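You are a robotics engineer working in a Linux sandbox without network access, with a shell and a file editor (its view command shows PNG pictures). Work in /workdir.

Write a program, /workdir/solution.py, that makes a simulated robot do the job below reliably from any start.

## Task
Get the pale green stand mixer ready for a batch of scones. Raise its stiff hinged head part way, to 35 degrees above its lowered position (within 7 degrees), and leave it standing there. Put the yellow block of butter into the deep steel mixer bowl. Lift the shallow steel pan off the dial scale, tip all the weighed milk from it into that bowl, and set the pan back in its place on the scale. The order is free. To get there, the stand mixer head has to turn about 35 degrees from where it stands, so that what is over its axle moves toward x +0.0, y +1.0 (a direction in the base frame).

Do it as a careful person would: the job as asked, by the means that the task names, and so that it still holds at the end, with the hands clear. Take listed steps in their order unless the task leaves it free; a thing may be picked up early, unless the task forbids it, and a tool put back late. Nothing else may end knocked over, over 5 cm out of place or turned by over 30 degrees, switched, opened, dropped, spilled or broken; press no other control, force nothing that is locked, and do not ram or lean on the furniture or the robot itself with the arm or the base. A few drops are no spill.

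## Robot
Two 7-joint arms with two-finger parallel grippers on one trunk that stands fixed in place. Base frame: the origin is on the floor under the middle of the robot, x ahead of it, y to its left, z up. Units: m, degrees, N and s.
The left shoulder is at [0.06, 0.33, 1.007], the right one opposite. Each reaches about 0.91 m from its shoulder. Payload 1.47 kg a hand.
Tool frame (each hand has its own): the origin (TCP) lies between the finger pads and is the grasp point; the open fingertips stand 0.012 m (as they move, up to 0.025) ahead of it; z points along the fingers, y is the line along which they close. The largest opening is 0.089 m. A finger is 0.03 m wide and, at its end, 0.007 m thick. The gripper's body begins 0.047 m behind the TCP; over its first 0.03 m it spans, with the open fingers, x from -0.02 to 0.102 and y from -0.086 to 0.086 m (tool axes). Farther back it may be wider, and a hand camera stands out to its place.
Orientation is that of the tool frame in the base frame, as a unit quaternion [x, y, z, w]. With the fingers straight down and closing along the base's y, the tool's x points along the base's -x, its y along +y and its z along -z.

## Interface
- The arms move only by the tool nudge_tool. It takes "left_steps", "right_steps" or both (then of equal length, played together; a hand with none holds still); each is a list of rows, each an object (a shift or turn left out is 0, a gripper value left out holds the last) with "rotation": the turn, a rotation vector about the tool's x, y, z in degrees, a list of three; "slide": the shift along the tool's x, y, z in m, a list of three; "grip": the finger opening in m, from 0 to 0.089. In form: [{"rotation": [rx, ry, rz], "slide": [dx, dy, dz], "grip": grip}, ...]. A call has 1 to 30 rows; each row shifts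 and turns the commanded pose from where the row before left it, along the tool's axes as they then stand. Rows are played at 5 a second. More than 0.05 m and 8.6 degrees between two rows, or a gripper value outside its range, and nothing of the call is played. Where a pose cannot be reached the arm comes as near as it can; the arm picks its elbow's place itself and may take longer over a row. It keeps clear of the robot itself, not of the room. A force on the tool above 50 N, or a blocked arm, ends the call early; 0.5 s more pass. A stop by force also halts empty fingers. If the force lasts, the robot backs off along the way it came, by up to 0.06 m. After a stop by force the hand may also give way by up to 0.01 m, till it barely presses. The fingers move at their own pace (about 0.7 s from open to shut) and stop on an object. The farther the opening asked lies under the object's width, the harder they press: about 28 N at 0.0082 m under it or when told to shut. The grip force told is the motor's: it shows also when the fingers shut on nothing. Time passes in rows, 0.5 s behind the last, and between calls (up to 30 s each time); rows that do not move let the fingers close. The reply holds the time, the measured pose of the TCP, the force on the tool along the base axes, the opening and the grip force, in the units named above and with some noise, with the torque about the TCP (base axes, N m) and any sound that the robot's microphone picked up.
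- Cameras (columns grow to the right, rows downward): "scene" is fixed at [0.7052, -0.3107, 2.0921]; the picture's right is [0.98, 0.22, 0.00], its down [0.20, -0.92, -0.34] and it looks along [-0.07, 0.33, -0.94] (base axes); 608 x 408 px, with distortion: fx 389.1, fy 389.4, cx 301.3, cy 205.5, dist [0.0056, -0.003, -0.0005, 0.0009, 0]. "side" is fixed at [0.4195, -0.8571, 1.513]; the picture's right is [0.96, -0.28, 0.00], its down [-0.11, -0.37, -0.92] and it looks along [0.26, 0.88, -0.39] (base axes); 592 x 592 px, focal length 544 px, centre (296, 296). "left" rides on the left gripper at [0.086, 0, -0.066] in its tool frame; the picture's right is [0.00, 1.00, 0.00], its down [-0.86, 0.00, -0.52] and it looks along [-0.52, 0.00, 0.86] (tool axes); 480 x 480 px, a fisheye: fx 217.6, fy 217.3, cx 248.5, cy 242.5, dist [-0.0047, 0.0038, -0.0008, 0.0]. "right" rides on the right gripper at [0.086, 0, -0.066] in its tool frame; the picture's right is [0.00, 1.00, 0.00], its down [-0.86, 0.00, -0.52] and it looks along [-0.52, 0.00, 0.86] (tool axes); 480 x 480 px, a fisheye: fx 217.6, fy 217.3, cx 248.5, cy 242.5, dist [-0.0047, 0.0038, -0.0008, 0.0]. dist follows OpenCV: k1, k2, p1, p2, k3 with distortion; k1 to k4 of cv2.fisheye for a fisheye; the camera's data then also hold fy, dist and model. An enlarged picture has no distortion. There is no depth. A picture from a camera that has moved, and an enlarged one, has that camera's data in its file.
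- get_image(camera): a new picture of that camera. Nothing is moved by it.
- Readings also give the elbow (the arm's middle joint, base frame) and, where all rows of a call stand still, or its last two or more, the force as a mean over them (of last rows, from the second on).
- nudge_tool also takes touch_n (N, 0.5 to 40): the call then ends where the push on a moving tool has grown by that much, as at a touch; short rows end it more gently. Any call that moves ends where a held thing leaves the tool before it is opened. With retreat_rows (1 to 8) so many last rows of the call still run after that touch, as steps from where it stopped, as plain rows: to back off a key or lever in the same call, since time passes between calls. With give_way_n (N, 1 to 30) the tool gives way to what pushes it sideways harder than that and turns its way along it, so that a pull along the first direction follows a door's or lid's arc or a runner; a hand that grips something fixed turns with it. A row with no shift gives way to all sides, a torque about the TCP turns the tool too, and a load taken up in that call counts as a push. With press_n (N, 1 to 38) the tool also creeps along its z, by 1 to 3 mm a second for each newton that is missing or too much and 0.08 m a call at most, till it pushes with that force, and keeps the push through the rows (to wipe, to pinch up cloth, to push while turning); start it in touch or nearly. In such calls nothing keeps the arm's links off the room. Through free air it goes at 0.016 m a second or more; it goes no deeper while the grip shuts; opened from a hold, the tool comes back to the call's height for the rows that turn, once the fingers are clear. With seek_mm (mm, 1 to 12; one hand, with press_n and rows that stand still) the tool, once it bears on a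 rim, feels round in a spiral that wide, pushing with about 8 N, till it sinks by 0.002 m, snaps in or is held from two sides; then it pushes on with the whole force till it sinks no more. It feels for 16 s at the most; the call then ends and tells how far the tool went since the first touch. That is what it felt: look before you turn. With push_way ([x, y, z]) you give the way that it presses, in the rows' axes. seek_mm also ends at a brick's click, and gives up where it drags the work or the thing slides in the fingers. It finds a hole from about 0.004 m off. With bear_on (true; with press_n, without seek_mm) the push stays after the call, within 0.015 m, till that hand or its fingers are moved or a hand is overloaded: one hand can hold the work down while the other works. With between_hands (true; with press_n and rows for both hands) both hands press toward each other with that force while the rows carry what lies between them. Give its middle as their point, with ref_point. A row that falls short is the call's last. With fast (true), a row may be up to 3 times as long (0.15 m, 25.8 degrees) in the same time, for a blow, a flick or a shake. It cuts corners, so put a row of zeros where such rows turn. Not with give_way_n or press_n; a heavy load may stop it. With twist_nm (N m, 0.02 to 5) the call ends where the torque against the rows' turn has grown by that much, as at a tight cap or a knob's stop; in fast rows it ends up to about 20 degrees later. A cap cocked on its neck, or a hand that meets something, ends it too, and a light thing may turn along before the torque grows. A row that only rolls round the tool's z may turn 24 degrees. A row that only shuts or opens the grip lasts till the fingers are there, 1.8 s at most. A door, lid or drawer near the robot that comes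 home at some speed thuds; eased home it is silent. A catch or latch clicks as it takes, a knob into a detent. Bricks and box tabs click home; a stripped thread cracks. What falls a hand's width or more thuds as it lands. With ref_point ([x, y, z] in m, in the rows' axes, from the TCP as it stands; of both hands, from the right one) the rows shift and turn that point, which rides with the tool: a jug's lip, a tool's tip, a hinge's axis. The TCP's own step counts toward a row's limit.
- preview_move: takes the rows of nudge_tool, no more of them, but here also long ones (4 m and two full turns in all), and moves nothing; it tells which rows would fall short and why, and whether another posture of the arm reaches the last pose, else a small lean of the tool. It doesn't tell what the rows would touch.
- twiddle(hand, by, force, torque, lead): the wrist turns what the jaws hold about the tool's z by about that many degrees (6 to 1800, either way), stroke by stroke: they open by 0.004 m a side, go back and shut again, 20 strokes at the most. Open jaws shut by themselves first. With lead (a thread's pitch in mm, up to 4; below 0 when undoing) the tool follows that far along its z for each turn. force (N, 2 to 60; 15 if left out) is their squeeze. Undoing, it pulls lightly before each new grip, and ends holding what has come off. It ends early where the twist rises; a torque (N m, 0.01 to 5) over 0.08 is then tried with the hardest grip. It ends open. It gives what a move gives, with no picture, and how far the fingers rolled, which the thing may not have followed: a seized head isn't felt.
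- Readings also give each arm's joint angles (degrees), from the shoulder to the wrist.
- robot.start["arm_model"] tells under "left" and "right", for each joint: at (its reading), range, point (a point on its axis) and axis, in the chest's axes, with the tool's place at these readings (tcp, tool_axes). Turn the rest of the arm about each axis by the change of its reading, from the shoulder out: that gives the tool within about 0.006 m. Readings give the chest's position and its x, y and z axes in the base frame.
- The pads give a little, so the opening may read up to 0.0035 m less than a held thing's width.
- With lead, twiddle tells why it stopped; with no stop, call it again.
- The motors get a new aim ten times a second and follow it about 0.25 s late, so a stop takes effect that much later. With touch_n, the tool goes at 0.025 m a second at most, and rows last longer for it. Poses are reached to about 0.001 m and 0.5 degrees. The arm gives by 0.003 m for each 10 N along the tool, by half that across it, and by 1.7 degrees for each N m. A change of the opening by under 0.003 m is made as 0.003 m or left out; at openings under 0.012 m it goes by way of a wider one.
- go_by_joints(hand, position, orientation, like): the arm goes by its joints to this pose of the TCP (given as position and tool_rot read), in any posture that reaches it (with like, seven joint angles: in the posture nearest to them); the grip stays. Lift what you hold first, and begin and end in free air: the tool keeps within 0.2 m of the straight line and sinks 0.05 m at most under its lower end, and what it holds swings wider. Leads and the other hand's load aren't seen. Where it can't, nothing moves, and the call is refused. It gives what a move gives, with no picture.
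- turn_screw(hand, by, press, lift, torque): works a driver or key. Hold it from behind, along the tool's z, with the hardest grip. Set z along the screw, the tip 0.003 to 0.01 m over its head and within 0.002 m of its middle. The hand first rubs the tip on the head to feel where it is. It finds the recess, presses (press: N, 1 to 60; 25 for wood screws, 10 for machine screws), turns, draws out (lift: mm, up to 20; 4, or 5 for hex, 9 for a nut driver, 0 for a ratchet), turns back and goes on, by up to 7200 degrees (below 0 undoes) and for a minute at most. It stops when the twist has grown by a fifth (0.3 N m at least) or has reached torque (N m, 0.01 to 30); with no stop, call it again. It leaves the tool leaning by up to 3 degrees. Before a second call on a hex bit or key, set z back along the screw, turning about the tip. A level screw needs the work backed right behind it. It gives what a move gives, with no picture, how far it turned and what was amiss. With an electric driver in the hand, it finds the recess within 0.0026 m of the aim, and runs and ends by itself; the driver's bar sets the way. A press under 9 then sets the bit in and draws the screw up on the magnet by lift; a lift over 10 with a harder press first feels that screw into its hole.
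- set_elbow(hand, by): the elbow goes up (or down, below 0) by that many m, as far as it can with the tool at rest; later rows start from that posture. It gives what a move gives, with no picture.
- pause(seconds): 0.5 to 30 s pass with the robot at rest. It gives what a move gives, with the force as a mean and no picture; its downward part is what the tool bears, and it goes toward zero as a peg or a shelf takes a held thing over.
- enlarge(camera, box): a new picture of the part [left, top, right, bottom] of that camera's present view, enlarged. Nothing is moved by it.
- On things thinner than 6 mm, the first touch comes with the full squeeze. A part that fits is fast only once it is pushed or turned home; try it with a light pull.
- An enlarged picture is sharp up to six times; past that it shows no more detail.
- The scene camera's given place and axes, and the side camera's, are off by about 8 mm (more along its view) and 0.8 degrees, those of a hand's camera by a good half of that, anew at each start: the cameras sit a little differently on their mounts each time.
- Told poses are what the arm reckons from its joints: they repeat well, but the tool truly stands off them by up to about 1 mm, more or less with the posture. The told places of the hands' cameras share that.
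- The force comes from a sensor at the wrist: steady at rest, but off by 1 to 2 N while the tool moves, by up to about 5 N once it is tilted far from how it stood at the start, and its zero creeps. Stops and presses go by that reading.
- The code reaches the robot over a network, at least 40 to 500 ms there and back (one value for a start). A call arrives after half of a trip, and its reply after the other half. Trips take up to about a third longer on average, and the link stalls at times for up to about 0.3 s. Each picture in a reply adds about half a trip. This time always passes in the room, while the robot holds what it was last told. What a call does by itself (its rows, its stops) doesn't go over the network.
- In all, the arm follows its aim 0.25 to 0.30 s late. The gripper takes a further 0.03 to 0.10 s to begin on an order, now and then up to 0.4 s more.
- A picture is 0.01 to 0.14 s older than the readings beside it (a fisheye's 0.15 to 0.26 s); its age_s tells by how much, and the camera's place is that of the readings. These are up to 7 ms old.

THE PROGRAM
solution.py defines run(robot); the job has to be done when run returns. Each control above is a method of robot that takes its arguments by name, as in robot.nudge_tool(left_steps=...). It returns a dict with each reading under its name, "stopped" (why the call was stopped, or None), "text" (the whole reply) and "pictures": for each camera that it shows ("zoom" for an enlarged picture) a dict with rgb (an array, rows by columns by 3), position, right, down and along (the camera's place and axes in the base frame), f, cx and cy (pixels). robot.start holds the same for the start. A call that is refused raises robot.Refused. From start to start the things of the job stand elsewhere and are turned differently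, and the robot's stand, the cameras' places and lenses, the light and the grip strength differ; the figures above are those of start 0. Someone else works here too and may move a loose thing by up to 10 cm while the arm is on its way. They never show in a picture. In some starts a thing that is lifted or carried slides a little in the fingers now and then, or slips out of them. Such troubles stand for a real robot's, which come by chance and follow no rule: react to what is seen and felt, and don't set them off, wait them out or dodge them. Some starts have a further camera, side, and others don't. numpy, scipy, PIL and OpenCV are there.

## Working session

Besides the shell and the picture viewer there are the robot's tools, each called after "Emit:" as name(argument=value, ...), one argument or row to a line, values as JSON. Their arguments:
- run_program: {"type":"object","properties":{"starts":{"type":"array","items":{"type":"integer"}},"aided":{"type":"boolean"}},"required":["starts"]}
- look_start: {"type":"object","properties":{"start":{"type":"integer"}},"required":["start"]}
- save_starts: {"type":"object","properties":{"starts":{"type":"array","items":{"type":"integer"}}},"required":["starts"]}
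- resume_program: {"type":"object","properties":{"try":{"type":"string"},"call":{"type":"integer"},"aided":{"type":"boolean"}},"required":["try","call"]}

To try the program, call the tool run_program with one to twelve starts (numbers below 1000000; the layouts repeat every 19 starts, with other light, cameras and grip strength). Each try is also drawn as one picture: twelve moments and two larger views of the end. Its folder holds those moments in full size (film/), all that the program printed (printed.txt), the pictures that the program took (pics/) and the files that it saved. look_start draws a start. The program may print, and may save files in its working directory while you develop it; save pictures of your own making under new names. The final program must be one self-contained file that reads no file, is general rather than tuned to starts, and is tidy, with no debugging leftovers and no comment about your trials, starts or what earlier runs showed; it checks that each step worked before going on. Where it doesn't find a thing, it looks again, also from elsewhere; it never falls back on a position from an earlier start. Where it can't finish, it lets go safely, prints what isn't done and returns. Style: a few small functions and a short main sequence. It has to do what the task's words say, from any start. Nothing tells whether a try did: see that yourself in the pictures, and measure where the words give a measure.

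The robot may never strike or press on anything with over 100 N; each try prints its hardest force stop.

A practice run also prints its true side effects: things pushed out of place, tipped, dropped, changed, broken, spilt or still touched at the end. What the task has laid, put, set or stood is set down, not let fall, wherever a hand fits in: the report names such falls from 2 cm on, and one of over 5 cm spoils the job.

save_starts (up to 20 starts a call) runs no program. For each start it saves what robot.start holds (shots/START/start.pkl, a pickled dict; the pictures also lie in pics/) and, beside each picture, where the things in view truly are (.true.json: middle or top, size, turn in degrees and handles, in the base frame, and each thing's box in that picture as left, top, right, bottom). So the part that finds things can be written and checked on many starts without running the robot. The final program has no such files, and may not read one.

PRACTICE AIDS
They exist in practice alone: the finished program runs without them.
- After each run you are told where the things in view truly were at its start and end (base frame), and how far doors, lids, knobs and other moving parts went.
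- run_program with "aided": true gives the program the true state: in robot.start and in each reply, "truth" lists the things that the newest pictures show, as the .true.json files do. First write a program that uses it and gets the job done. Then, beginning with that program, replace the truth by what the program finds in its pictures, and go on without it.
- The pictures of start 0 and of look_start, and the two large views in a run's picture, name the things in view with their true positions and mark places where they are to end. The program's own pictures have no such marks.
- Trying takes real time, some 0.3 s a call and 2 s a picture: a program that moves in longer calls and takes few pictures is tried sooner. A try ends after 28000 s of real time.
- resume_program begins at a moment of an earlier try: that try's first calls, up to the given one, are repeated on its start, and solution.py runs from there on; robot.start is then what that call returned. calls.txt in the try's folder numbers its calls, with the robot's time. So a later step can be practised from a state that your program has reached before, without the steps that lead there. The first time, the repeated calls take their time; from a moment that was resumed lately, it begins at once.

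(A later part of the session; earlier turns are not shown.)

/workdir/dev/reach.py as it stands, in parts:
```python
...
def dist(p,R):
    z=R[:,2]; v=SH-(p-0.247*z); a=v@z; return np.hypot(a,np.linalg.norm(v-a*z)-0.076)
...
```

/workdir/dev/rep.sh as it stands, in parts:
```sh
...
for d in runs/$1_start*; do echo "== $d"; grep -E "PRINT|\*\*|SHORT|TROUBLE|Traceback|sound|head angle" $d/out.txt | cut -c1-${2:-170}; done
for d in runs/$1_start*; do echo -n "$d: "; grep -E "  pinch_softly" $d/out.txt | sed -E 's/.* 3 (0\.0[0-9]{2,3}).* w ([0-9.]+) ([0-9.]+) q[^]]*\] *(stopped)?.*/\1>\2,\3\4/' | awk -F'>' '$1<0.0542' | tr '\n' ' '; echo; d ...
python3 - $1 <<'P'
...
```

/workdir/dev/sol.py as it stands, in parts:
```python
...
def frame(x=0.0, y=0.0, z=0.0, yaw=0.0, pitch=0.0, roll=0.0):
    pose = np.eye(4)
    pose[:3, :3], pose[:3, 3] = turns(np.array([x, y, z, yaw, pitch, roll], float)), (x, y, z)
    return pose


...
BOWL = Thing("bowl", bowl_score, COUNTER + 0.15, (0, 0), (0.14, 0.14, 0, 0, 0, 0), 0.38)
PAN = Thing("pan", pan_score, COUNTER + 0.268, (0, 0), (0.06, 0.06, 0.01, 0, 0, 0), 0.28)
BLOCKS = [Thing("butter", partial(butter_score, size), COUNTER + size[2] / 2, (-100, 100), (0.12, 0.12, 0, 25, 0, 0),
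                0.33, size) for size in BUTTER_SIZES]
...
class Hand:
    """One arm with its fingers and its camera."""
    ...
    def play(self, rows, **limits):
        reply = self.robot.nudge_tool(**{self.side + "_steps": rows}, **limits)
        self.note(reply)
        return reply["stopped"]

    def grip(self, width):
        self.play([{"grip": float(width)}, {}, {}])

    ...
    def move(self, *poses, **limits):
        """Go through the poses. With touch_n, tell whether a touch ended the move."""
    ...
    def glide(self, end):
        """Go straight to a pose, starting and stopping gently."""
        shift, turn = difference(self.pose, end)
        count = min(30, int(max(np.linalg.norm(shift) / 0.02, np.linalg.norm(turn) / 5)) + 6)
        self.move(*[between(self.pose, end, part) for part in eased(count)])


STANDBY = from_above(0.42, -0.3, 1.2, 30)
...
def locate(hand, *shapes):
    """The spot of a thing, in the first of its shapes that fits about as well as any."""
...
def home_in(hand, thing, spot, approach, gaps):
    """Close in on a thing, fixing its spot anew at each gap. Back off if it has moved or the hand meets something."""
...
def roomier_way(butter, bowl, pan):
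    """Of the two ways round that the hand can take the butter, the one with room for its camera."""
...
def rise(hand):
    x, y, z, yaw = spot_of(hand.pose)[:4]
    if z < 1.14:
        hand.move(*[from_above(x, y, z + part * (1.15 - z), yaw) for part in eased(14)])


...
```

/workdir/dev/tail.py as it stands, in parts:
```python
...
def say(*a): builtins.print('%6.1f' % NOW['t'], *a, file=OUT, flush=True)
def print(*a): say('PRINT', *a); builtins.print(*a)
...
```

Emit:
run_program(
  starts=[127,132,9,15,18,4],
  aided=true,
)

```text
start 127: the program ran to its end; ended at 351 s after 274 calls; force stops 0; side effects: butter broken; picture: runs/041_start127/film.png
truly, at the start (base frame, m): stand mixer head middle [0.544, 0.33, 1.186], turned to -0.0 degrees (shut 0.0, open 50.0); butter middle [0.454, -0.29, 0.918], turned -150.0 degrees; mixer bowl middle [0.553, -0.081, 0.975], turned -102.0 degrees; scale pan middle [0.872, -0.038, 1.147], turned -180.0 degrees; stand mixer speed dial middle [0.617, 0.405, 1.189], turned to 0.0 degrees (shut 0.0, open 120.0); stand mixer beater middle [0.545, 0.25, 1.032], turned to 0.0 degrees (shut 0.0, open 180.0); stand mixer middle [0.545, 0.32, 1.013], turned 0.0 degrees
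truly, at the end (base frame, m): stand mixer head middle [0.544, 0.33, 1.186], turned to -0.0 degrees (shut 0.0, open 50.0); butter middle [0.456, -0.291, 0.918], turned -150.0 degrees; mixer bowl middle [0.553, -0.081, 0.975], turned -102.0 degrees; scale pan middle [0.872, -0.038, 1.147], turned -180.0 degrees; stand mixer speed dial middle [0.617, 0.405, 1.189], turned to 0.0 degrees (shut 0.0, open 120.0); stand mixer beater middle [0.545, 0.25, 1.032], turned to 0.0 degrees (shut 0.0, open 180.0); stand mixer middle [0.545, 0.32, 1.013], turned 0.0 degrees
truly, parts that move: stand mixer head turns from 0 (shut) to 50 (open) degrees: -0 at the start, -0 to -0 on the way, -0 at the end; stand mixer speed dial turns from 0 (shut) to 120 (open) degrees: 0 at the start, 0 to 0 on the way, 0 at the end; stand mixer beater turns from 0 (shut) to 180 (open) degrees: 0 at the start, 0 to 0 on the way, 0 at the end

start 132: the program ran to its end; ended at 339 s after 271 calls; force stops 0; side effects: butter broken; picture: runs/041_start132/film.png
truly, at the start (base frame, m): stand mixer head middle [0.544, 0.33, 1.186], turned to -0.0 degrees (shut 0.0, open 50.0); butter middle [0.519, -0.215, 0.918], turned 149.0 degrees; mixer bowl middle [0.501, -0.005, 0.975], turned 85.0 degrees; scale pan middle [0.872, -0.038, 1.147], turned -180.0 degrees; stand mixer speed dial middle [0.617, 0.405, 1.189], turned to 0.0 degrees (shut 0.0, open 120.0); stand mixer beater middle [0.545, 0.25, 1.032], turned to 0.0 degrees (shut 0.0, open 180.0); stand mixer middle [0.545, 0.32, 1.013], turned 0.0 degrees
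truly, at the end (base frame, m): stand mixer head middle [0.544, 0.33, 1.186], turned to -0.0 degrees (shut 0.0, open 50.0); butter middle [0.52, -0.215, 0.918], turned 149.0 degrees; mixer bowl middle [0.501, -0.005, 0.975], turned 85.0 degrees; scale pan middle [0.872, -0.038, 1.147], turned -180.0 degrees; stand mixer speed dial middle [0.617, 0.405, 1.189], turned to 0.0 degrees (shut 0.0, open 120.0); stand mixer beater middle [0.545, 0.25, 1.032], turned to 0.0 degrees (shut 0.0, open 180.0); stand mixer middle [0.545, 0.32, 1.013], turned 0.0 degrees; dial scale middle [0.851, -0.017, 0.998], turned -135.0 degrees
truly, parts that move: stand mixer head turns from 0 (shut) to 50 (open) degrees: -0 at the start, -0 to -0 on the way, -0 at the end; stand mixer speed dial turns from 0 (shut) to 120 (open) degrees: 0 at the start, 0 to 0 on the way, 0 at the end; stand mixer beater turns from 0 (shut) to 180 (open) degrees: 0 at the start, 0 to 0 on the way, 0 at the end

start 9: the program ran to its end; ended at 328 s after 274 calls; force stops 0; side effects: butter broken; picture: runs/041_start9/film.png
truly, at the start (base frame, m): stand mixer head middle [0.544, 0.33, 1.186], turned to -0.0 degrees (shut 0.0, open 50.0); butter middle [0.571, -0.317, 0.918], turned 83.0 degrees; mixer bowl middle [0.539, -0.064, 0.975], turned -46.0 degrees; scale pan middle [0.872, -0.038, 1.147], turned -180.0 degrees; stand mixer speed dial middle [0.617, 0.405, 1.189], turned to 0.0 degrees (shut 0.0, open 120.0); stand mixer beater middle [0.545, 0.25, 1.032], turned to 0.0 degrees (shut 0.0, open 180.0); stand mixer middle [0.545, 0.32, 1.013], turned 0.0 degrees
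truly, at the end (base frame, m): stand mixer head middle [0.544, 0.33, 1.186], turned to -0.0 degrees (shut 0.0, open 50.0); butter middle [0.571, -0.316, 0.918], turned 83.0 degrees; mixer bowl middle [0.539, -0.064, 0.975], turned -46.0 degrees; scale pan middle [0.872, -0.038, 1.147], turned -180.0 degrees; stand mixer speed dial middle [0.617, 0.405, 1.189], turned to 0.0 degrees (shut 0.0, open 120.0); stand mixer beater middle [0.545, 0.25, 1.032], turned to 0.0 degrees (shut 0.0, open 180.0); stand mixer middle [0.545, 0.32, 1.013], turned 0.0 degrees; dial scale middle [0.851, -0.017, 0.998], turned -135.0 degrees
truly, parts that move: stand mixer head turns from 0 (shut) to 50 (open) degrees: -0 at the start, -0 to -0 on the way, -0 at the end; stand mixer speed dial turns from 0 (shut) to 120 (open) degrees: 0 at the start, 0 to 0 on the way, 0 at the end; stand mixer beater turns from 0 (shut) to 180 (open) degrees: 0 at the start, 0 to 0 on the way, 0 at the end; dial scale cradle slides from -2 (shut) to 16 (open) mm: 0.4 at the start, 0.4 to 0.4 on the way, 0.4 at the end

start 15: the program ran to its end; ended at 366 s after 274 calls; force stops 0; side effects: butter broken; picture: runs/041_start15/film.png
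truly, at the start (base frame, m): stand mixer head middle [0.544, 0.28, 1.186], turned to -0.0 degrees (shut 0.0, open 50.0); butter middle [0.516, -0.324, 0.918], turned -132.0 degrees; mixer bowl middle [0.537, -0.08, 0.975], turned -41.0 degrees; scale pan middle [0.872, -0.088, 1.147], turned -180.0 degrees; stand mixer speed dial middle [0.617, 0.355, 1.189], turned to 0.0 degrees (shut 0.0, open 120.0); stand mixer beater middle [0.545, 0.2, 1.032], turned to 0.0 degrees (shut 0.0, open 180.0); stand mixer middle [0.545, 0.27, 1.013], turned 0.0 degrees
truly, at the end (base frame, m): stand mixer head middle [0.544, 0.28, 1.186], turned to -0.0 degrees (shut 0.0, open 50.0); butter middle [0.517, -0.323, 0.918], turned -132.0 degrees; mixer bowl middle [0.537, -0.08, 0.975], turned -41.0 degrees; scale pan middle [0.872, -0.088, 1.147], turned -180.0 degrees; stand mixer speed dial middle [0.617, 0.355, 1.189], turned to 0.0 degrees (shut 0.0, open 120.0); stand mixer beater middle [0.545, 0.2, 1.032], turned to 0.0 degrees (shut 0.0, open 180.0); stand mixer middle [0.545, 0.27, 1.013], turned 0.0 degrees; dial scale needle middle [0.791, -0.008, 1.007], turned to 9.0 degrees (shut -60.0, open 380.0); dial scale middle [0.851, -0.067, 0.998], turned -135.0 degrees
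truly, parts that move: stand mixer head turns from 0 (shut) to 50 (open) degrees: -0 at the start, -0 to -0 on the way, -0 at the end; stand mixer speed dial turns from 0 (shut) to 120 (open) degrees: 0 at the start, 0 to 0 on the way, 0 at the end; stand mixer beater turns from 0 (shut) to 180 (open) degrees: 0 at the start, 0 to 0 on the way, 0 at the end; dial scale cradle slides from -2 (shut) to 16 (open) mm: 0.4 at the start, 0.4 to 0.4 on the way, 0.4 at the end; dial scale needle turns from -60 (shut) to 380 (open) degrees: 9 at the start, 9 to 9 on the way, 9 at the end

start 18: the program ran to its end; ended at 354 s after 271 calls; force stops 0; side effects: butter broken; picture: runs/041_start18/film.png
truly, at the start (base frame, m): stand mixer head middle [0.544, 0.33, 1.186], turned to -0.0 degrees (shut 0.0, open 50.0); butter middle [0.519, -0.215, 0.918], turned 149.0 degrees; mixer bowl middle [0.501, -0.005, 0.975], turned 85.0 degrees; scale pan middle [0.872, -0.038, 1.147], turned -180.0 degrees; stand mixer speed dial middle [0.617, 0.405, 1.189], turned to 0.0 degrees (shut 0.0, open 120.0); stand mixer beater middle [0.545, 0.25, 1.032], turned to 0.0 degrees (shut 0.0, open 180.0); stand mixer middle [0.545, 0.32, 1.013], turned 0.0 degrees
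truly, at the end (base frame, m): stand mixer head middle [0.544, 0.33, 1.186], turned to -0.0 degrees (shut 0.0, open 50.0); butter middle [0.52, -0.215, 0.918], turned 148.0 degrees; mixer bowl middle [0.501, -0.005, 0.975], turned 85.0 degrees; scale pan middle [0.872, -0.038, 1.147], turned -180.0 degrees; stand mixer speed dial middle [0.617, 0.405, 1.189], turned to 0.0 degrees (shut 0.0, open 120.0); stand mixer beater middle [0.545, 0.25, 1.032], turned to 0.0 degrees (shut 0.0, open 180.0); stand mixer middle [0.545, 0.32, 1.013], turned 0.0 degrees; dial scale middle [0.851, -0.017, 0.998], turned -135.0 degrees; dial scale cradle middle [0.872, -0.038, 1.12], slid to 0.0004 (shut -0.002, open 0.016)
truly, parts that move: stand mixer head turns from 0 (shut) to 50 (open) degrees: -0 at the start, -0 to -0 on the way, -0 at the end; stand mixer speed dial turns from 0 (shut) to 120 (open) degrees: 0 at the start, 0 to 0 on the way, 0 at the end; stand mixer beater turns from 0 (shut) to 180 (open) degrees: 0 at the start, 0 to 0 on the way, 0 at the end; dial scale cradle slides from -2 (shut) to 16 (open) mm: 0.4 at the start, 0.4 to 0.4 on the way, 0.4 at the end

start 4: the program ran to its end; ended at 383 s after 271 calls; force stops 0; side effects: butter broken; picture: runs/041_start4/film.png
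truly, at the start (base frame, m): stand mixer head middle [0.544, 0.33, 1.186], turned to -0.0 degrees (shut 0.0, open 50.0); butter middle [0.722, -0.304, 0.918], turned 39.0 degrees; mixer bowl middle [0.519, -0.027, 0.975], turned -44.0 degrees; scale pan middle [0.872, -0.038, 1.147], turned -180.0 degrees; stand mixer speed dial middle [0.617, 0.405, 1.189], turned to 0.0 degrees (shut 0.0, open 120.0); stand mixer beater middle [0.545, 0.25, 1.032], turned to 0.0 degrees (shut 0.0, open 180.0); stand mixer middle [0.545, 0.32, 1.013], turned 0.0 degrees
truly, at the end (base frame, m): stand mixer head middle [0.544, 0.33, 1.186], turned to -0.0 degrees (shut 0.0, open 50.0); butter middle [0.721, -0.303, 0.918], turned 40.0 degrees; mixer bowl middle [0.519, -0.027, 0.975], turned -44.0 degrees; scale pan middle [0.872, -0.038, 1.147], turned -180.0 degrees; stand mixer speed dial middle [0.617, 0.405, 1.189], turned to 0.0 degrees (shut 0.0, open 120.0); stand mixer beater middle [0.545, 0.25, 1.032], turned to 0.0 degrees (shut 0.0, open 180.0); dial scale middle [0.851, -0.017, 0.998], turned -135.0 degrees; stand mixer middle [0.545, 0.32, 1.013], turned 0.0 degrees; dial scale cradle middle [0.872, -0.038, 1.12], slid to 0.0004 (shut -0.002, open 0.016)
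truly, parts that move: stand mixer head turns from 0 (shut) to 50 (open) degrees: -0 at the start, -0 to -0 on the way, -0 at the end; stand mixer speed dial turns from 0 (shut) to 120 (open) degrees: 0 at the start, 0 to 0 on the way, 0 at the end; stand mixer beater turns from 0 (shut) to 180 (open) degrees: 0 at the start, 0 to 0 on the way, 0 at the end; dial scale cradle slides from -2 (shut) to 16 (open) mm: 0.4 at the start, 0.4 to 0.4 on the way, 0.4 at the end
```

```bash
cd /workdir; cat > dev/xs.py <<'P'
import sys,glob,collections
tot=collections.defaultdict(lambda:[0,0,0,0,[]])
for d in sorted(glob.glob(f'runs/{sys.argv[1]}_start*')):
    s='';fresh=True
    for l in open(d+'/out.txt'):
        if 'EXP' not in l: continue
        p=l.split(); v=p[2]; c=float(p[3]); n=float(p[-1]); S='S' in ''.join(p[4:])
        big = c-n>1.0
        s+=' '+v+('S' if S else '')+('(%.1f)'%(c-n) if S or big else '')
        t=tot[v]; t[0 if fresh else 2]+=1; t[1 if fresh else 3]+=(S or big)
        if not(S or big): t[4].append(float(p[-3].split(',')[1]))
        if S or big: fresh=False
    print(d[9:],s, 'end',n)
for v in sorted(tot): t=tot[v]; print(v,'fresh %d/%d dented %d/%d'%(t[1],t[0],t[3],t[2]),'F %.1f'%(sum(t[4])/max(1,len(t[4]))))
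P
python3 dev/xs.py 041; grep -h EXP runs/041_start18/out.txt | head -24 | cut -c12-
```

```text
start127  dS(3.1) f b e a c f a d b c eS(0.0) aS(2.2) d b c f e c eS(0.0) d b aS(1.3) fS(0.5) d b a eS(-0.3) f c c e a b dS(1.9) fS(-0.9) a eS(-0.3) d b cS(-0.1) f b c d a eS(-0.4) fS(0.1) end 47.7
start132  f b d eS(4.3) a c d a f b c eS(0.7) f e aS(2.5) c dS(1.8) b e fS(0.3) d a c b e f c a d b d f e bS(0.2) a c a e fS(0.2) d c b a fS(0.4) d c eS(0.0) b end 47.3
start15  b c dS(2.8) a f e c b e d aS(3.1) fS(0.1) eS(0.5) f a cS(1.1) b d b f a eS(-0.1) c d e a fS(0.5) dS(0.6) cS(2.1) b f e c a d b f a b d eS(-0.1) c c bS(0.0) f e d a end 45.5
start18  f a c d b eS(1.3) fS(1.7) d e b a c f c b eS(0.4) d a a f d eS(0.7) c b c a b d fS(1.3) eS(-0.5) d b c e a f b a d c fS(1.5) e c a eS(0.6) f(1.1) d b end 49.6
start4  b dS(1.1) e aS(2.1) c fS(1.5) f b a c d e b d fS(0.6) e c aS(1.5) c d bS(0.4) eS(0.0) fS(0.0) aS(1.0) cS(0.9) b a f e d cS(1.1) bS(0.9) eS(-0.8) d f a d eS(-0.2) c a fS(0.5) bS(0.0) a fS(0.3) c d bS(0.0) eS(0.1) end 46.7
start9  c eS(2.6) aS(1.9) fS(0.2) d b b c d f e a a c f d b e c b e f d a e c fS(0.2) d a b b e d a fS(0.9) c fS(-0.2) c a d e bS(0.5) a bS(0.0) d eS(-0.2) f c end 49.6
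a fresh 0/1 dented 8/47 F 5.7
b fresh 0/4 dented 8/44 F 3.3
c fresh 0/3 dented 5/45 F 5.5
d fresh 3/5 dented 3/43 F 5.5
e fresh 3/3 dented 19/45 F 7.6
f fresh 0/2 dented 21/46 F 2.0
f 55.0  55.9,0.7 54.1,2.1 54.1,2.0 54.1,1.7 -> 55.3
a 55.1  54.5,1.2 52.4,5.5 52.4,5.0 52.4,5.6 -> 55.0
c 55.1  57.3,0.0 52.9,4.1 52.9,3.6 52.9,4.1 -> 55.0
d 55.0  63.7,0.1 52.4,4.4 52.4,4.9 52.4,4.9 -> 54.9
b 55.0  55.7,0.1 53.1,2.3 53.1,2.3 53.1,2.5 -> 54.6
e 54.9  52.4,0.0S 51.3,3.9 51.3,4.4 51.3,4.3 -> 53.6
f 53.6  55.2,0.2 51.5,0.2S 52.0,0.5 52.0,0.8 -> 51.9
d 51.9  60.0,0.1 49.9,4.7 49.9,5.1 49.9,5.2 -> 52.4
e 52.1  50.8,2.5 49.2,7.4 49.2,7.2 49.2,6.7 -> 52.3
b 52.1  53.1,0.1 50.4,2.8 50.4,3.3 50.4,3.9 -> 52.5
a 52.2  51.5,0.3 49.7,5.5 49.7,5.5 49.7,5.4 -> 52.4
c 52.3  54.7,0.2 49.9,4.2 49.9,3.9 49.9,4.1 -> 52.1
f 52.2  53.1,0.0 50.8,2.3 50.8,2.5 50.8,2.3 -> 52.3
c 52.2  54.7,0.1 49.9,5.1 49.9,5.3 49.9,5.4 -> 52.5
b 52.3  52.9,0.0 50.8,2.5 50.8,2.5 50.8,3.0 -> 52.5
e 52.4  50.8,1.3S 48.8,5.6 49.2,5.9 49.2,5.9 -> 52.0
d 52.3  60.7,0.1 49.7,3.6 49.7,4.2 49.7,4.2 -> 51.9
a 52.2  51.5,0.4 49.7,4.8 49.7,4.6 49.7,4.5 -> 52.1
a 52.2  51.5,0.3 49.2,4.9 49.2,5.4 49.2,5.5 -> 51.9
f 52.1  53.1,0.1 50.8,1.5 50.8,1.8 50.8,1.0 -> 51.6
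d 52.0  59.6,0.1 49.7,4.6 49.7,3.9 49.7,4.9 -> 52.0
e 52.0  52.0,0.1S 48.8,4.5 48.8,4.9 48.8,5.3 -> 51.3
c 51.8  53.6,0.0 49.2,4.1 49.2,4.1 49.2,3.7 -> 51.4
b 51.7  52.0,0.0 49.9,1.6 49.9,2.4 49.9,1.8 -> 51.2
```

```bash
cd /workdir; cat > dev/bb.py <<'P'
import mujoco, numpy as np, sys, itertools
from scipy.spatial.transform import Rotation as R
def model(kind, half, order):
    v=' '.join('%g %g %g'%(a*half[0],b*half[1],c*half[2]) for a,b,c in itertools.product((-1,1),repeat=3))
    f='<geom type="box" size="%g %g %g"/>'%half if kind=='box' else '<geom type="mesh" mesh="m"/>'
    A='<body name="f"><freejoint/>%s</body>'%f; B='<body name="b"><freejoint/><geom type="box" size=".05 .0275 .018"/></body>'
    return mujoco.MjModel.from_xml_string('<mujoco><asset><mesh name="m" vertex="%s"/></asset><worldbody>%s</worldbody></mujoco>'%(v,A+B if order==0 else B+A))
def test(kind,half,order,tipz,pitch,tilt,pen,N=20000):
    m=model(kind,half,order); d=mujoco.MjData(m); o=7*order; rng=np.random.default_rng(0); bad=[]
    rot=R.from_rotvec(rng.normal(size=(N,3))*[tilt,.005,tilt])*R.from_rotvec([0,np.radians(pitch),0])
    q=rot.as_quat()[:,[3,0,1,2]]; off=rot.apply([0,half[1],half[2]])
    P=np.c_[rng.normal(-.01,.002,N),.0275-rng.uniform(-pen,pen,N),tipz-.018+rng.normal(0,.001,N)]+off
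    for i in range(N):
        d.qpos[o:o+3]=P[i]; d.qpos[o+3:o+7]=q[i]
        mujoco.mj_kinematics(m,d); mujoco.mj_collision(m,d)
        if d.ncon and d.contact.dist.min()<-pen-.001-tilt*.15: bad.append(-d.contact.dist.min())
    return '%5d/%4.1f'%(len(bad),1e3*np.mean(bad) if bad else 0)
if __name__=='__main__':
  for kind in ('box','mesh'):
    for order in (0,1):
        for tilt,pen in ((1e-4,1e-5),(3e-3,2e-4),(3e-3,1e-3)):
            print(kind,order,tilt,pen)
            for pitch in (0,20,45):
                print('   ',pitch,[test(kind,(.015,.003,.02),order,tipz,pitch,tilt,pen,8000) for tipz in (.002,.005,.015,.025)])
P
python3 dev/bb.py
```

```text
box 0 0.0001 1e-05
    0 ['    0/ 0.0', '    0/ 0.0', '    0/ 0.0', '    0/ 0.0']
    20 ['    0/ 0.0', '    0/ 0.0', '    0/ 0.0', '    0/ 0.0']
    45 ['    0/ 0.0', '    0/ 0.0', '    0/ 0.0', '    0/ 0.0']
box 0 0.003 0.0002
    0 ['    0/ 0.0', '    0/ 0.0', '    0/ 0.0', '    0/ 0.0']
    20 ['    0/ 0.0', '    0/ 0.0', '    0/ 0.0', '    0/ 0.0']
    45 ['    0/ 0.0', '    0/ 0.0', '    0/ 0.0', '    0/ 0.0']
box 0 0.003 0.001
    0 ['    0/ 0.0', '    0/ 0.0', '    0/ 0.0', '    0/ 0.0']
    20 ['    0/ 0.0', '    0/ 0.0', '    0/ 0.0', '    0/ 0.0']
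    45 ['    0/ 0.0', '    0/ 0.0', '    0/ 0.0', '    0/ 0.0']
box 1 0.0001 1e-05
    0 ['    0/ 0.0', '    0/ 0.0', '    0/ 0.0', '    0/ 0.0']
    20 ['    0/ 0.0', '    0/ 0.0', '    0/ 0.0', '    0/ 0.0']
    45 ['    0/ 0.0', '    0/ 0.0', '    0/ 0.0', '    0/ 0.0']
box 1 0.003 0.0002
    0 ['    0/ 0.0', '    0/ 0.0', '    0/ 0.0', '    0/ 0.0']
    20 ['    0/ 0.0', '    0/ 0.0', '    0/ 0.0', '    0/ 0.0']
    45 ['    0/ 0.0', '    0/ 0.0', '    0/ 0.0', '    0/ 0.0']
box 1 0.003 0.001
    0 ['    0/ 0.0', '    0/ 0.0', '    0/ 0.0', '    0/ 0.0']
    20 ['    0/ 0.0', '    0/ 0.0', '    0/ 0.0', '    0/ 0.0']
    45 ['    0/ 0.0', '    0/ 0.0', '    0/ 0.0', '    0/ 0.0']
mesh 0 0.0001 1e-05
    0 ['    0/ 0.0', '    0/ 0.0', '    0/ 0.0', '    0/ 0.0']
    20 ['    0/ 0.0', '    0/ 0.0', '    0/ 0.0', '    0/ 0.0']
    45 ['    0/ 0.0', '    0/ 0.0', '    0/ 0.0', '    0/ 0.0']
mesh 0 0.003 0.0002
    0 ['    0/ 0.0', '    0/ 0.0', '    0/ 0.0', '    0/ 0.0']
    20 ['    0/ 0.0', '    0/ 0.0', '    0/ 0.0', '    0/ 0.0']
    45 ['    0/ 0.0', '    0/ 0.0', '    0/ 0.0', '    0/ 0.0']
mesh 0 0.003 0.001
    0 ['    0/ 0.0', '    0/ 0.0', '    0/ 0.0', '    0/ 0.0']
    20 ['    0/ 0.0', '    0/ 0.0', '    0/ 0.0', '    0/ 0.0']
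    45 ['    0/ 0.0', '    0/ 0.0', '    0/ 0.0', '    0/ 0.0']
mesh 1 0.0001 1e-05
    0 ['    0/ 0.0', '    0/ 0.0', '    0/ 0.0', '    0/ 0.0']
    20 ['    0/ 0.0', '    0/ 0.0', '    0/ 0.0', '    0/ 0.0']
    45 ['    0/ 0.0', '    0/ 0.0', '    0/ 0.0', '    0/ 0.0']
mesh 1 0.003 0.0002
    0 ['    0/ 0.0', '    0/ 0.0', '    0/ 0.0', '    0/ 0.0']
    20 ['    0/ 0.0', '    0/ 0.0', '    0/ 0.0', '    0/ 0.0']
    45 ['    0/ 0.0', '    0/ 0.0', '    0/ 0.0', '    0/ 0.0']
mesh 1 0.003 0.001
    0 ['    0/ 0.0', '    0/ 0.0', '    0/ 0.0', '    0/ 0.0']
    20 ['    0/ 0.0', '    0/ 0.0', '    0/ 0.0', '    0/ 0.0']
    45 ['    0/ 0.0', '    0/ 0.0', '    0/ 0.0', '    0/ 0.0']
```

```bash
cd /workdir; cat > dev/x14.py <<'P'


def run(robot):
    hand = Hand(robot, "right")
    block = BLOCKS[0]
    for _ in range(3):
        try:
            bowl, pan, butter = locate(hand, BOWL), locate(hand, PAN), locate(hand, block)
            butter[3] = roomier_way(butter, bowl, pan)
            hand.glide(STANDBY)
            butter = home_in(hand, block, butter, over_butter, (0.19, 0.04, 0))
            break
        except Trouble:
            rise(hand); hand.glide(STANDBY)
    base = hand.pose
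    def call(rows):
        st = hand.play(rows)
        return ' %.1f,%.1f%s' % (hand.width * 1e3, hand.squeeze, 'S' * bool(st))
    V = dict(base=frame(), tip=frame(z=-.022), mid=frame(z=-.014), pitch=frame(z=-.005, pitch=-30), deep=frame(z=.0035), end=frame(x=-.04))
    c = 0.055
    rng = np.random.default_rng(int(abs(base[0, 3]) * 1e6))
    for k in range(48):
        if k % 6 == 0: order = rng.permutation(list(V))
        v = order[k % 6]
        call([{'grip': float(c + .0045)}])
        try: hand.move(base @ V[v])
        except Trouble: continue
        o = [call([{'grip': float(c + w / 1000)}] + [{}] * 2 * (w < 0)) for w in (1.4, -1.7)]
        est = []
        for _ in range(2):
            o += [call([{'slide': [0, 0, 0]}] * 2)]
            est.append(hand.width + np.interp(hand.squeeze, (0, 1.1, 2, 3.1, 5, 6.5, 9), (-1, .6, 1.3, 1.9, 2.5, 3, 3.8)) / 1000)
        n = np.mean(est); o = ''.join(o)
        say('EXP', v, '%.1f' % (c * 1e3), o, '-> %.1f' % (n * 1e3))
        c += (n - c) * (1 if abs(n - c) > .0008 else .25)
        if c < 0.035: break
    hand.grip(0.07)
P
cat dev/sol.py dev/x14.py dev/tail.py > solution.py
```

```text
(no output)
```

Emit:
run_program(
  starts=[127,132,9,15,18],
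  aided=true,
)

```text
start 127: the program ran to its end; ended at 374 s after 306 calls; force stops 0; side effects: butter broken; picture: runs/042_start127/film.png
truly, at the start (base frame, m): stand mixer head middle [0.544, 0.33, 1.186], turned to -0.0 degrees (shut 0.0, open 50.0); butter middle [0.454, -0.29, 0.918], turned -150.0 degrees; mixer bowl middle [0.553, -0.081, 0.975], turned -102.0 degrees; scale pan middle [0.872, -0.038, 1.147], turned -180.0 degrees; stand mixer speed dial middle [0.617, 0.405, 1.189], turned to 0.0 degrees (shut 0.0, open 120.0); stand mixer beater middle [0.545, 0.25, 1.032], turned to 0.0 degrees (shut 0.0, open 180.0); stand mixer middle [0.545, 0.32, 1.013], turned 0.0 degrees
truly, at the end (base frame, m): stand mixer head middle [0.544, 0.33, 1.186], turned to -0.0 degrees (shut 0.0, open 50.0); butter middle [0.459, -0.288, 0.918], turned -150.0 degrees; mixer bowl middle [0.553, -0.081, 0.975], turned -102.0 degrees; scale pan middle [0.872, -0.038, 1.147], turned -180.0 degrees; stand mixer speed dial middle [0.617, 0.405, 1.189], turned to 0.0 degrees (shut 0.0, open 120.0); stand mixer beater middle [0.545, 0.25, 1.032], turned to 0.0 degrees (shut 0.0, open 180.0); stand mixer middle [0.545, 0.32, 1.013], turned 0.0 degrees
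truly, parts that move: stand mixer head turns from 0 (shut) to 50 (open) degrees: -0 at the start, -0 to -0 on the way, -0 at the end; stand mixer speed dial turns from 0 (shut) to 120 (open) degrees: 0 at the start, 0 to 0 on the way, 0 at the end; stand mixer beater turns from 0 (shut) to 180 (open) degrees: 0 at the start, 0 to 0 on the way, 0 at the end

start 132: the program ran to its end; ended at 357 s after 303 calls; force stops 0; side effects: butter broken; picture: runs/042_start132/film.png
truly, at the start (base frame, m): stand mixer head middle [0.544, 0.33, 1.186], turned to -0.0 degrees (shut 0.0, open 50.0); butter middle [0.519, -0.215, 0.918], turned 149.0 degrees; mixer bowl middle [0.501, -0.005, 0.975], turned 85.0 degrees; scale pan middle [0.872, -0.038, 1.147], turned -180.0 degrees; stand mixer speed dial middle [0.617, 0.405, 1.189], turned to 0.0 degrees (shut 0.0, open 120.0); stand mixer beater middle [0.545, 0.25, 1.032], turned to 0.0 degrees (shut 0.0, open 180.0); stand mixer middle [0.545, 0.32, 1.013], turned 0.0 degrees
truly, at the end (base frame, m): stand mixer head middle [0.544, 0.33, 1.186], turned to -0.0 degrees (shut 0.0, open 50.0); butter middle [0.523, -0.218, 0.918], turned 148.0 degrees; mixer bowl middle [0.501, -0.005, 0.975], turned 85.0 degrees; scale pan middle [0.872, -0.038, 1.147], turned -180.0 degrees; stand mixer speed dial middle [0.617, 0.405, 1.189], turned to 0.0 degrees (shut 0.0, open 120.0); stand mixer beater middle [0.545, 0.25, 1.032], turned to 0.0 degrees (shut 0.0, open 180.0); stand mixer middle [0.545, 0.32, 1.013], turned 0.0 degrees; dial scale middle [0.851, -0.017, 0.998], turned -135.0 degrees
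truly, parts that move: stand mixer head turns from 0 (shut) to 50 (open) degrees: -0 at the start, -0 to -0 on the way, -0 at the end; stand mixer speed dial turns from 0 (shut) to 120 (open) degrees: 0 at the start, 0 to 0 on the way, 0 at the end; stand mixer beater turns from 0 (shut) to 180 (open) degrees: 0 at the start, 0 to 0 on the way, 0 at the end

start 9: the program ran to its end; ended at 348 s after 306 calls; force stops 0; side effects: butter broken; picture: runs/042_start9/film.png
truly, at the start (base frame, m): stand mixer head middle [0.544, 0.33, 1.186], turned to -0.0 degrees (shut 0.0, open 50.0); butter middle [0.571, -0.317, 0.918], turned 83.0 degrees; mixer bowl middle [0.539, -0.064, 0.975], turned -46.0 degrees; scale pan middle [0.872, -0.038, 1.147], turned -180.0 degrees; stand mixer speed dial middle [0.617, 0.405, 1.189], turned to 0.0 degrees (shut 0.0, open 120.0); stand mixer beater middle [0.545, 0.25, 1.032], turned to 0.0 degrees (shut 0.0, open 180.0); stand mixer middle [0.545, 0.32, 1.013], turned 0.0 degrees
truly, at the end (base frame, m): stand mixer head middle [0.544, 0.33, 1.186], turned to -0.0 degrees (shut 0.0, open 50.0); butter middle [0.571, -0.315, 0.918], turned 83.0 degrees; mixer bowl middle [0.539, -0.064, 0.975], turned -46.0 degrees; scale pan middle [0.872, -0.038, 1.147], turned -180.0 degrees; stand mixer speed dial middle [0.617, 0.405, 1.189], turned to 0.0 degrees (shut 0.0, open 120.0); stand mixer beater middle [0.545, 0.25, 1.032], turned to 0.0 degrees (shut 0.0, open 180.0); stand mixer middle [0.545, 0.32, 1.013], turned 0.0 degrees; dial scale middle [0.851, -0.017, 0.998], turned -135.0 degrees
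truly, parts that move: stand mixer head turns from 0 (shut) to 50 (open) degrees: -0 at the start, -0 to -0 on the way, -0 at the end; stand mixer speed dial turns from 0 (shut) to 120 (open) degrees: 0 at the start, 0 to 0 on the way, 0 at the end; stand mixer beater turns from 0 (shut) to 180 (open) degrees: 0 at the start, 0 to 0 on the way, 0 at the end; dial scale cradle slides from -2 (shut) to 16 (open) mm: 0.4 at the start, 0.4 to 0.4 on the way, 0.4 at the end

start 15: the program ran to its end; ended at 379 s after 306 calls; force stops 0; side effects: butter broken; picture: runs/042_start15/film.png
truly, at the start (base frame, m): stand mixer head middle [0.544, 0.28, 1.186], turned to -0.0 degrees (shut 0.0, open 50.0); butter middle [0.516, -0.324, 0.918], turned -132.0 degrees; mixer bowl middle [0.537, -0.08, 0.975], turned -41.0 degrees; scale pan middle [0.872, -0.088, 1.147], turned -180.0 degrees; stand mixer speed dial middle [0.617, 0.355, 1.189], turned to 0.0 degrees (shut 0.0, open 120.0); stand mixer beater middle [0.545, 0.2, 1.032], turned to 0.0 degrees (shut 0.0, open 180.0); stand mixer middle [0.545, 0.27, 1.013], turned 0.0 degrees
truly, at the end (base frame, m): stand mixer head middle [0.544, 0.28, 1.186], turned to -0.0 degrees (shut 0.0, open 50.0); butter middle [0.517, -0.322, 0.918], turned -131.0 degrees; mixer bowl middle [0.537, -0.08, 0.975], turned -41.0 degrees; scale pan middle [0.872, -0.088, 1.147], turned -180.0 degrees; stand mixer speed dial middle [0.617, 0.355, 1.189], turned to 0.0 degrees (shut 0.0, open 120.0); stand mixer beater middle [0.545, 0.2, 1.032], turned to 0.0 degrees (shut 0.0, open 180.0); stand mixer middle [0.545, 0.27, 1.013], turned 0.0 degrees; dial scale needle middle [0.791, -0.008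, 1.007], turned to 9.0 degrees (shut -60.0, open 380.0); dial scale middle [0.851, -0.067, 0.998], turned -135.0 degrees
truly, parts that move: stand mixer head turns from 0 (shut) to 50 (open) degrees: -0 at the start, -0 to -0 on the way, -0 at the end; stand mixer speed dial turns from 0 (shut) to 120 (open) degrees: 0 at the start, 0 to 0 on the way, 0 at the end; stand mixer beater turns from 0 (shut) to 180 (open) degrees: 0 at the start, 0 to 0 on the way, 0 at the end; dial scale cradle slides from -2 (shut) to 16 (open) mm: 0.4 at the start, 0.4 to 0.4 on the way, 0.4 at the end; dial scale needle turns from -60 (shut) to 380 (open) degrees: 9 at the start, 9 to 9 on the way, 9 at the end

start 18: the program ran to its end; ended at 386 s after 303 calls; force stops 0; side effects: butter broken; picture: runs/042_start18/film.png
truly, at the start (base frame, m): stand mixer head middle [0.544, 0.33, 1.186], turned to -0.0 degrees (shut 0.0, open 50.0); butter middle [0.519, -0.215, 0.918], turned 149.0 degrees; mixer bowl middle [0.501, -0.005, 0.975], turned 85.0 degrees; scale pan middle [0.872, -0.038, 1.147], turned -180.0 degrees; stand mixer speed dial middle [0.617, 0.405, 1.189], turned to 0.0 degrees (shut 0.0, open 120.0); stand mixer beater middle [0.545, 0.25, 1.032], turned to 0.0 degrees (shut 0.0, open 180.0); stand mixer middle [0.545, 0.32, 1.013], turned 0.0 degrees
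truly, at the end (base frame, m): stand mixer head middle [0.544, 0.33, 1.186], turned to -0.0 degrees (shut 0.0, open 50.0); butter middle [0.52, -0.217, 0.918], turned 148.0 degrees; mixer bowl middle [0.501, -0.005, 0.975], turned 85.0 degrees; scale pan middle [0.872, -0.038, 1.147], turned -180.0 degrees; stand mixer speed dial middle [0.617, 0.405, 1.189], turned to 0.0 degrees (shut 0.0, open 120.0); stand mixer beater middle [0.545, 0.25, 1.032], turned to 0.0 degrees (shut 0.0, open 180.0); stand mixer middle [0.545, 0.32, 1.013], turned 0.0 degrees; dial scale middle [0.851, -0.017, 0.998], turned -135.0 degrees; dial scale cradle middle [0.872, -0.038, 1.12], slid to 0.0004 (shut -0.002, open 0.016)
truly, parts that move: stand mixer head turns from 0 (shut) to 50 (open) degrees: -0 at the start, -0 to -0 on the way, -0 at the end; stand mixer speed dial turns from 0 (shut) to 120 (open) degrees: 0 at the start, 0 to 0 on the way, 0 at the end; stand mixer beater turns from 0 (shut) to 180 (open) degrees: 0 at the start, 0 to 0 on the way, 0 at the end; dial scale cradle slides from -2 (shut) to 16 (open) mm: 0.4 at the start, 0.4 to 0.4 on the way, 0.4 at the end
```

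```bash
cd /workdir; python3 dev/xs.py 042; grep -h EXP runs/042_start15/out.txt | head -24 | cut -c12-
```

```text
start127  mid tip pitch deep base endS(2.3) deep mid base tip pitch end deepS(0.7) pitch baseS(1.2) tipS(2.0) endS(0.0) mid endS(0.5) tip baseS(0.0) deepS(1.1) mid pitch midS(0.2) pitch tipS(0.5) end base deep tipS(-0.3) deepS(0.0) pitchS(-0.2) baseS(0.2) midS(0.0) end mid baseS(0.0) tipS(0.0) endS(-0.1) pitchS(-0.3) deepS(0.3) base end pitchS(0.1) tipS(0.2) deepS(0.2) mid end 49.0
start132  tip deepS(1.7) pitchS(1.0) end base mid baseS(1.4) deep tip mid endS(0.3) pitchS(0.8) midS(0.4) deepS(0.6) pitchS(0.6) end tip baseS(0.5) pitchS(0.7) mid deep tipS(0.4) baseS(0.4) end deepS(0.3) midS(0.3) base end tipS(0.1) pitch tip endS(0.4) mid baseS(0.1) deepS(0.0) pitchS(0.3) deepS(0.1) midS(0.4) endS(0.6) baseS(0.0) pitchS(0.3) tipS(0.1) deep base midS(0.0) pitch endS(0.0) tipS(0.1) end 48.0
start15  tip mid pitch base endS(2.5) deep mid tip deep pitch base end deep end base midS(1.5) tipS(1.2) pitch tipS(1.2) end baseS(0.6) deep midS(0.8) pitch deep base endS(0.2) pitchS(1.1) mid tip end deepS(0.9) mid baseS(0.5) pitch tipS(0.6) endS(0.3) baseS(0.5) tip pitchS(0.4) deepS(0.4) mid mid tip end deep pitchS(0.2) baseS(0.0) end 46.4
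start18  tip baseS(1.5) pitch end mid deepS(1.1) base deep tipS(1.2) midS(0.4) end pitchS(0.3) base pitch endS(1.2) tip deep mid baseS(1.0) tip deepS(0.5) pitch end midS(0.1) midS(0.5) pitch tipS(0.5) deep endS(0.8) base tip pitchS(1.0) end deep baseS(0.7) mid baseS(0.1) endS(1.3) mid pitch deep tip end tipS(0.6) baseS(0.4) deep pitchS(0.2) midS(0.0) end 48.2
start9  tip end pitch base mid deepS(1.3) pitch midS(0.5) tip deepS(1.0) baseS(1.3) end baseS(-0.4) pitch tip deepS(0.2) mid endS(0.4) base deep tip endS(0.7) pitch midS(0.6) end deepS(0.5) tipS(0.4) base pitch midS(0.3) endS(0.1) tipS(0.4) midS(0.5) deepS(0.1) baseS(0.9) pitchS(-0.5) base end pitch mid deep tip tip pitchS(0.2) mid endS(-0.1) baseS(0.3) deep end 49.9
base fresh 1/4 dented 21/36 F 2.2
deep fresh 2/3 dented 17/37 F 3.2
end fresh 2/3 dented 16/37 F 2.5
mid fresh 0/3 dented 16/37 F 2.3
pitch fresh 0/3 dented 17/37 F 2.5
tip fresh 0/5 dented 17/35 F 2.5
tip 55.0  56.0,0.3 53.9,2.5 53.9,2.0 53.9,2.0 -> 55.2
mid 55.1  56.0,0.1 53.6,1.9 53.6,1.6 53.6,1.9 -> 54.7
pitch 55.0  56.7,0.1 53.2,3.7 53.2,3.5 53.2,3.4 -> 55.2
base 55.0  56.0,0.2 53.9,1.3 53.9,2.4 53.9,2.3 -> 55.4
end 55.1  56.7,0.2 55.6,0.0S 52.8,0.3 52.8,0.8 -> 52.6
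deep 52.6  53.9,0.3 51.4,2.5 51.4,2.9 51.4,2.3 -> 53.0
mid 52.7  53.6,0.6 51.4,2.1 51.4,1.9 51.4,2.0 -> 52.7
tip 52.7  53.6,0.0 51.4,2.3 51.4,2.1 51.4,2.9 -> 53.0
deep 52.8  54.2,0.1 50.8,3.3 50.8,3.2 50.8,4.0 -> 52.9
pitch 52.8  53.9,0.0 52.2,2.2 52.2,1.7 52.2,2.5 -> 53.5
base 53.0  54.9,0.0 51.4,2.2 51.4,1.9 51.4,2.1 -> 52.7
end 52.9  54.2,0.0 51.1,3.6 51.1,3.3 51.1,3.0 -> 53.0
deep 52.9  53.9,0.0 51.4,1.8 51.4,1.6 51.4,2.0 -> 52.5
end 52.8  53.9,0.2 51.4,2.3 51.4,2.7 51.4,1.8 -> 52.8
base 52.8  53.6,0.1 51.4,2.7 51.4,2.0 51.4,2.9 -> 52.9
mid 52.9  54.2,0.0 53.2,0.1S 50.8,1.6 50.8,0.9 -> 51.4
tip 51.4  52.8,0.1 50.0,0.7S 50.0,0.8 50.0,0.9 -> 50.2
pitch 50.2  51.1,0.5 48.6,3.9 48.6,3.7 48.6,3.2 -> 50.6
tip 50.3  51.4,0.1 48.3,0.2S 48.6,1.5 48.6,0.7 -> 49.1
end 49.1  50.8,0.0 47.9,3.2 47.9,3.0 47.9,2.5 -> 49.6
base 49.2  50.8,0.2 47.6,0.9S 47.9,1.1 47.9,1.4 -> 48.6
deep 49.1  50.8,0.1 47.6,1.6 47.6,1.8 47.6,1.5 -> 48.6
mid 48.9  50.4,0.0 47.6,0.2S 47.9,0.8 47.9,0.9 -> 48.1
pitch 48.1  49.7,0.0 46.5,3.8 46.5,3.8 46.5,3.1 -> 48.5
```

```bash
cd /workdir; grep -hE "take_pan<pour_milk 3 0" runs/039_start12[4-9]/out.txt | sed -E 's/ at .* w / w /; s/ q .*\]//' | head -24; grep -hE "swing_head<raise_head 3 0.02" runs/039*/out.txt | sed -E 's/ at .* w / w /; s/ q .*\]//' | head -5; echo; for s in 15 18; do grep -B4 -E "EXP.*[0-9]S" runs/042_start$s/out.txt | sed -E 's/ at \[[^,]*,[^,]*, ([0-9.]*)\]/ z \1/; s/ q \[[^]]*\]//; s/\(right.*//' | head -30; done
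```

```text
 166.9    take_pan<pour_milk 3 0.025 w 0.0252 0.0   
 168.4    take_pan<pour_milk 3 0.018 w 0.0176 0.0   
 169.9    take_pan<pour_milk 3 0.013 w 0.0136 0.3   
 171.5    take_pan<pour_milk 3 0.0 w 0.0052 26.9   
 205.9    take_pan<pour_milk 3 0.025 w 0.0252 0.1   
 207.5    take_pan<pour_milk 3 0.018 w 0.018 0.1   
 209.1    take_pan<pour_milk 3 0.013 w 0.0133 0.2   
 210.6    take_pan<pour_milk 3 0.0 w 0.006 27.4   
 182.6    take_pan<pour_milk 3 0.025 w 0.0252 0.0   
 184.0    take_pan<pour_milk 3 0.018 w 0.018 0.1   
 185.4    take_pan<pour_milk 3 0.013 w 0.0132 0.3   
 186.8    take_pan<pour_milk 3 0.0 w 0.0053 27.0   
 219.8    take_pan<pour_milk 3 0.025 w 0.0248 0.1   
 221.3    take_pan<pour_milk 3 0.018 w 0.0175 0.0   
 222.8    take_pan<pour_milk 3 0.013 w 0.0127 0.1   
 224.3    take_pan<pour_milk 3 0.0 w 0.0052 26.8   
 196.8    take_pan<pour_milk 3 0.025 w 0.0252 0.0   
 198.4    take_pan<pour_milk 3 0.018 w 0.018 0.1   
 200.1    take_pan<pour_milk 3 0.013 w 0.0132 0.1   
 201.7    take_pan<pour_milk 3 0.0 w 0.0052 27.0   
 190.4    take_pan<pour_milk 3 0.025 w 0.0248 0.0   
 192.2    take_pan<pour_milk 3 0.018 w 0.018 0.1   
 193.8    take_pan<pour_milk 3 0.013 w 0.0133 0.1   
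 195.6    take_pan<pour_milk 3 0.0 w 0.0053 27.1   
  28.2    swing_head<raise_head 3 0.02 w 0.02 0.0   
  23.3    swing_head<raise_head 3 0.02 w 0.0201 0.3   
  23.9    swing_head<raise_head 3 0.02 w 0.0199 0.0   
  24.6    swing_head<raise_head 3 0.02 w 0.02 0.0   
  41.5    swing_head<raise_head 3 0.02 w 0.02 0.1   

  63.5     1 0.0565168884569378 z 0.9262 F [0.2, -0.1, 0.5] w 0.0567 0.2   
  65.2     3 0.0534168884569378 z 0.9265 F [0.2, 0.1, 0.2] w 0.0556 0.0 stopped in row 3 
  66.3     2  z 0.9265 F [0.1, -0.1, 0.6] w 0.0528 0.3   
  67.4     2  z 0.9265 F [0.3, 0.0, 0.3] w 0.0528 0.8   
  67.4 EXP end 55.1  56.7,0.2 55.6,0.0S 52.8,0.3 52.8,0.8 -> 52.6
--
 141.1     1 0.05425617144385403 z 0.9411 F [0.0, -0.3, 0.7] w 0.0542 0.0   
 142.7     3 0.05115617144385403 z 0.9404 F [0.0, -0.1, 0.7] w 0.0532 0.1 stopped in row 3 
 143.8     2  z 0.9405 F [-0.4, 0.0, 0.5] w 0.0508 1.6   
 144.9     2  z 0.9405 F [-0.1, 0.0, 0.6] w 0.0508 0.9   
 144.9 EXP mid 52.9  54.2,0.0 53.2,0.1S 50.8,1.6 50.8,0.9 -> 51.4
--
 147.8     1 0.052848989898989895 z 0.949 F [0.5, 0.1, 0.0] w 0.0528 0.1   
 149.5     3 0.0497489898989899 z 0.949 F [-0.2, 0.2, 1.3] w 0.05 0.7 stopped in row 3 
 150.6     2  z 0.9488 F [0.2, 0.2, 0.3] w 0.05 0.8   
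 151.7     2  z 0.9488 F [0.1, 0.2, 0.3] w 0.05 0.9   
 151.7 EXP tip 51.4  52.8,0.1 50.0,0.7S 50.0,0.8 50.0,0.9 -> 50.2
--
 162.9     1 0.0517299043062201 z 0.9486 F [-0.4, 0.2, 0.9] w 0.0514 0.1   
 164.5     3 0.0486299043062201 z 0.949 F [0.7, 0.1, 0.3] w 0.0483 0.2 stopped in row 3 
 165.6     2  z 0.9489 F [0.6, -0.3, 0.1] w 0.0486 1.5   
 166.7     2  z 0.9489 F [0.5, -0.3, 0.0] w 0.0486 0.7   
 166.7 EXP tip 50.3  51.4,0.1 48.3,0.2S 48.6,1.5 48.6,0.7 -> 49.1
--
 177.5     1 0.05060075757575758 z 0.9267 F [0.2, -0.3, 0.5] w 0.0508 0.2   
 179.1     3 0.04750075757575758 z 0.9264 F [0.3, 0.1, 0.3] w 0.0476 0.9 stopped in row 3 
 180.2     2  z 0.9264 F [0.5, 0.0, 0.4] w 0.0479 1.1   
 181.4     2  z 0.9264 F [0.4, 0.0, 0.3] w 0.0479 1.4   
 181.4 EXP base 49.2  50.8,0.2 47.6,0.9S 47.9,1.1 47.9,1.4 -> 48.6
--
  40.0     1 0.0563925505050505 z 0.9272 F [0.0, 0.1, -0.1] w 0.0568 0.1   
  41.6     3 0.0532925505050505 z 0.9263 F [-0.1, 0.0, 0.1] w 0.0531 0.0 stopped in row 3 
  42.7     2  z 0.9263 F [0.1, 0.2, 0.0] w 0.0536 0.5   
  43.9     2  z 0.9263 F [0.2, 0.2, 0.0] w 0.0536 0.8   
  43.9 EXP base 55.0  56.8,0.1 53.1,0.0S 53.6,0.5 53.6,0.8 -> 53.5
--
  70.3     1 0.05525469580675173 z 0.9228 F [-0.3, 0.1, 0.1] w 0.0557 0.0   
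  71.8     3 0.05215469580675173 z 0.9229 F [0.2, 0.1, 0.0] w 0.0545 0.1 stopped in row 3 
  73.0     2  z 0.9232 F [-0.2, -0.2, 0.7] w 0.052 1.3   
  74.1     2  z 0.9232 F [-0.1, -0.2, 0.9] w 0.052 1.4   
  74.1 EXP deep 53.9  55.7,0.0 54.5,0.1S 52.0,1.3 52.0,1.4 -> 52.8
--
  92.2     1 0.054219318181818174 z 0.9491 F [-0.3, -0.2, 0.0] w 0.0545 0.2   
  93.8     3 0.051119318181818175 z 0.9481 F [-0.1, 0.5, -0.2] w 0.0513 0.4 stopped in row 3 
  94.9     2  z 0.948 F [0.0, 0.9, -0.5] w 0.0513 0.7   
  96.1     2  z 0.948 F [-0.3, 0.9, -0.4] w 0.0513 1.2   
  96.1 EXP tip 52.8  54.5,0.2 51.3,0.4S 51.3,0.7 51.3,1.2 -> 51.6
--
  99.7     1 0.053047979797979795 z 0.9408 F [0.1, 0.3, 0.0] w 0.0531 0.4   
 101.3     3 0.0499479797979798 z 0.9398 F [0.1, 0.2, -0.1] w 0.0504 1.3 stopped in row 3 
 102.4     2  z 0.9398 F [-0.1, 0.4, -0.4] w 0.0504 1.4   
 103.6     2  z 0.9398 F [-0.2, 0.3, -0.5] w 0.0504 1.3   
 103.6 EXP mid 51.6  53.1,0.4 50.4,1.3S 50.4,1.4 50.4,1.3 -> 51.2
--
 114.9     1 0.05289185606060606 z 0.9317 F [-0.2, -0.2, 0.2] w 0.0531 0.1   
 116.5     3 0.049791856060606064 z 0.9319 F [-0.1, -0.3, 0.2] w 0.052 0.0 stopped in row 3 
 117.6     2  z 0.932 F [0.0, -0.2, 0.3] w 0.0497 2.3   
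 118.7     2  z 0.932 F [0.1, -0.2, 0.5] w 0.0499 2.0   
 118.7 EXP pitch 51.5  53.1,0.1 52.0,0.0S 49.7,2.3 49.9,2.0 -> 51.2
--
```

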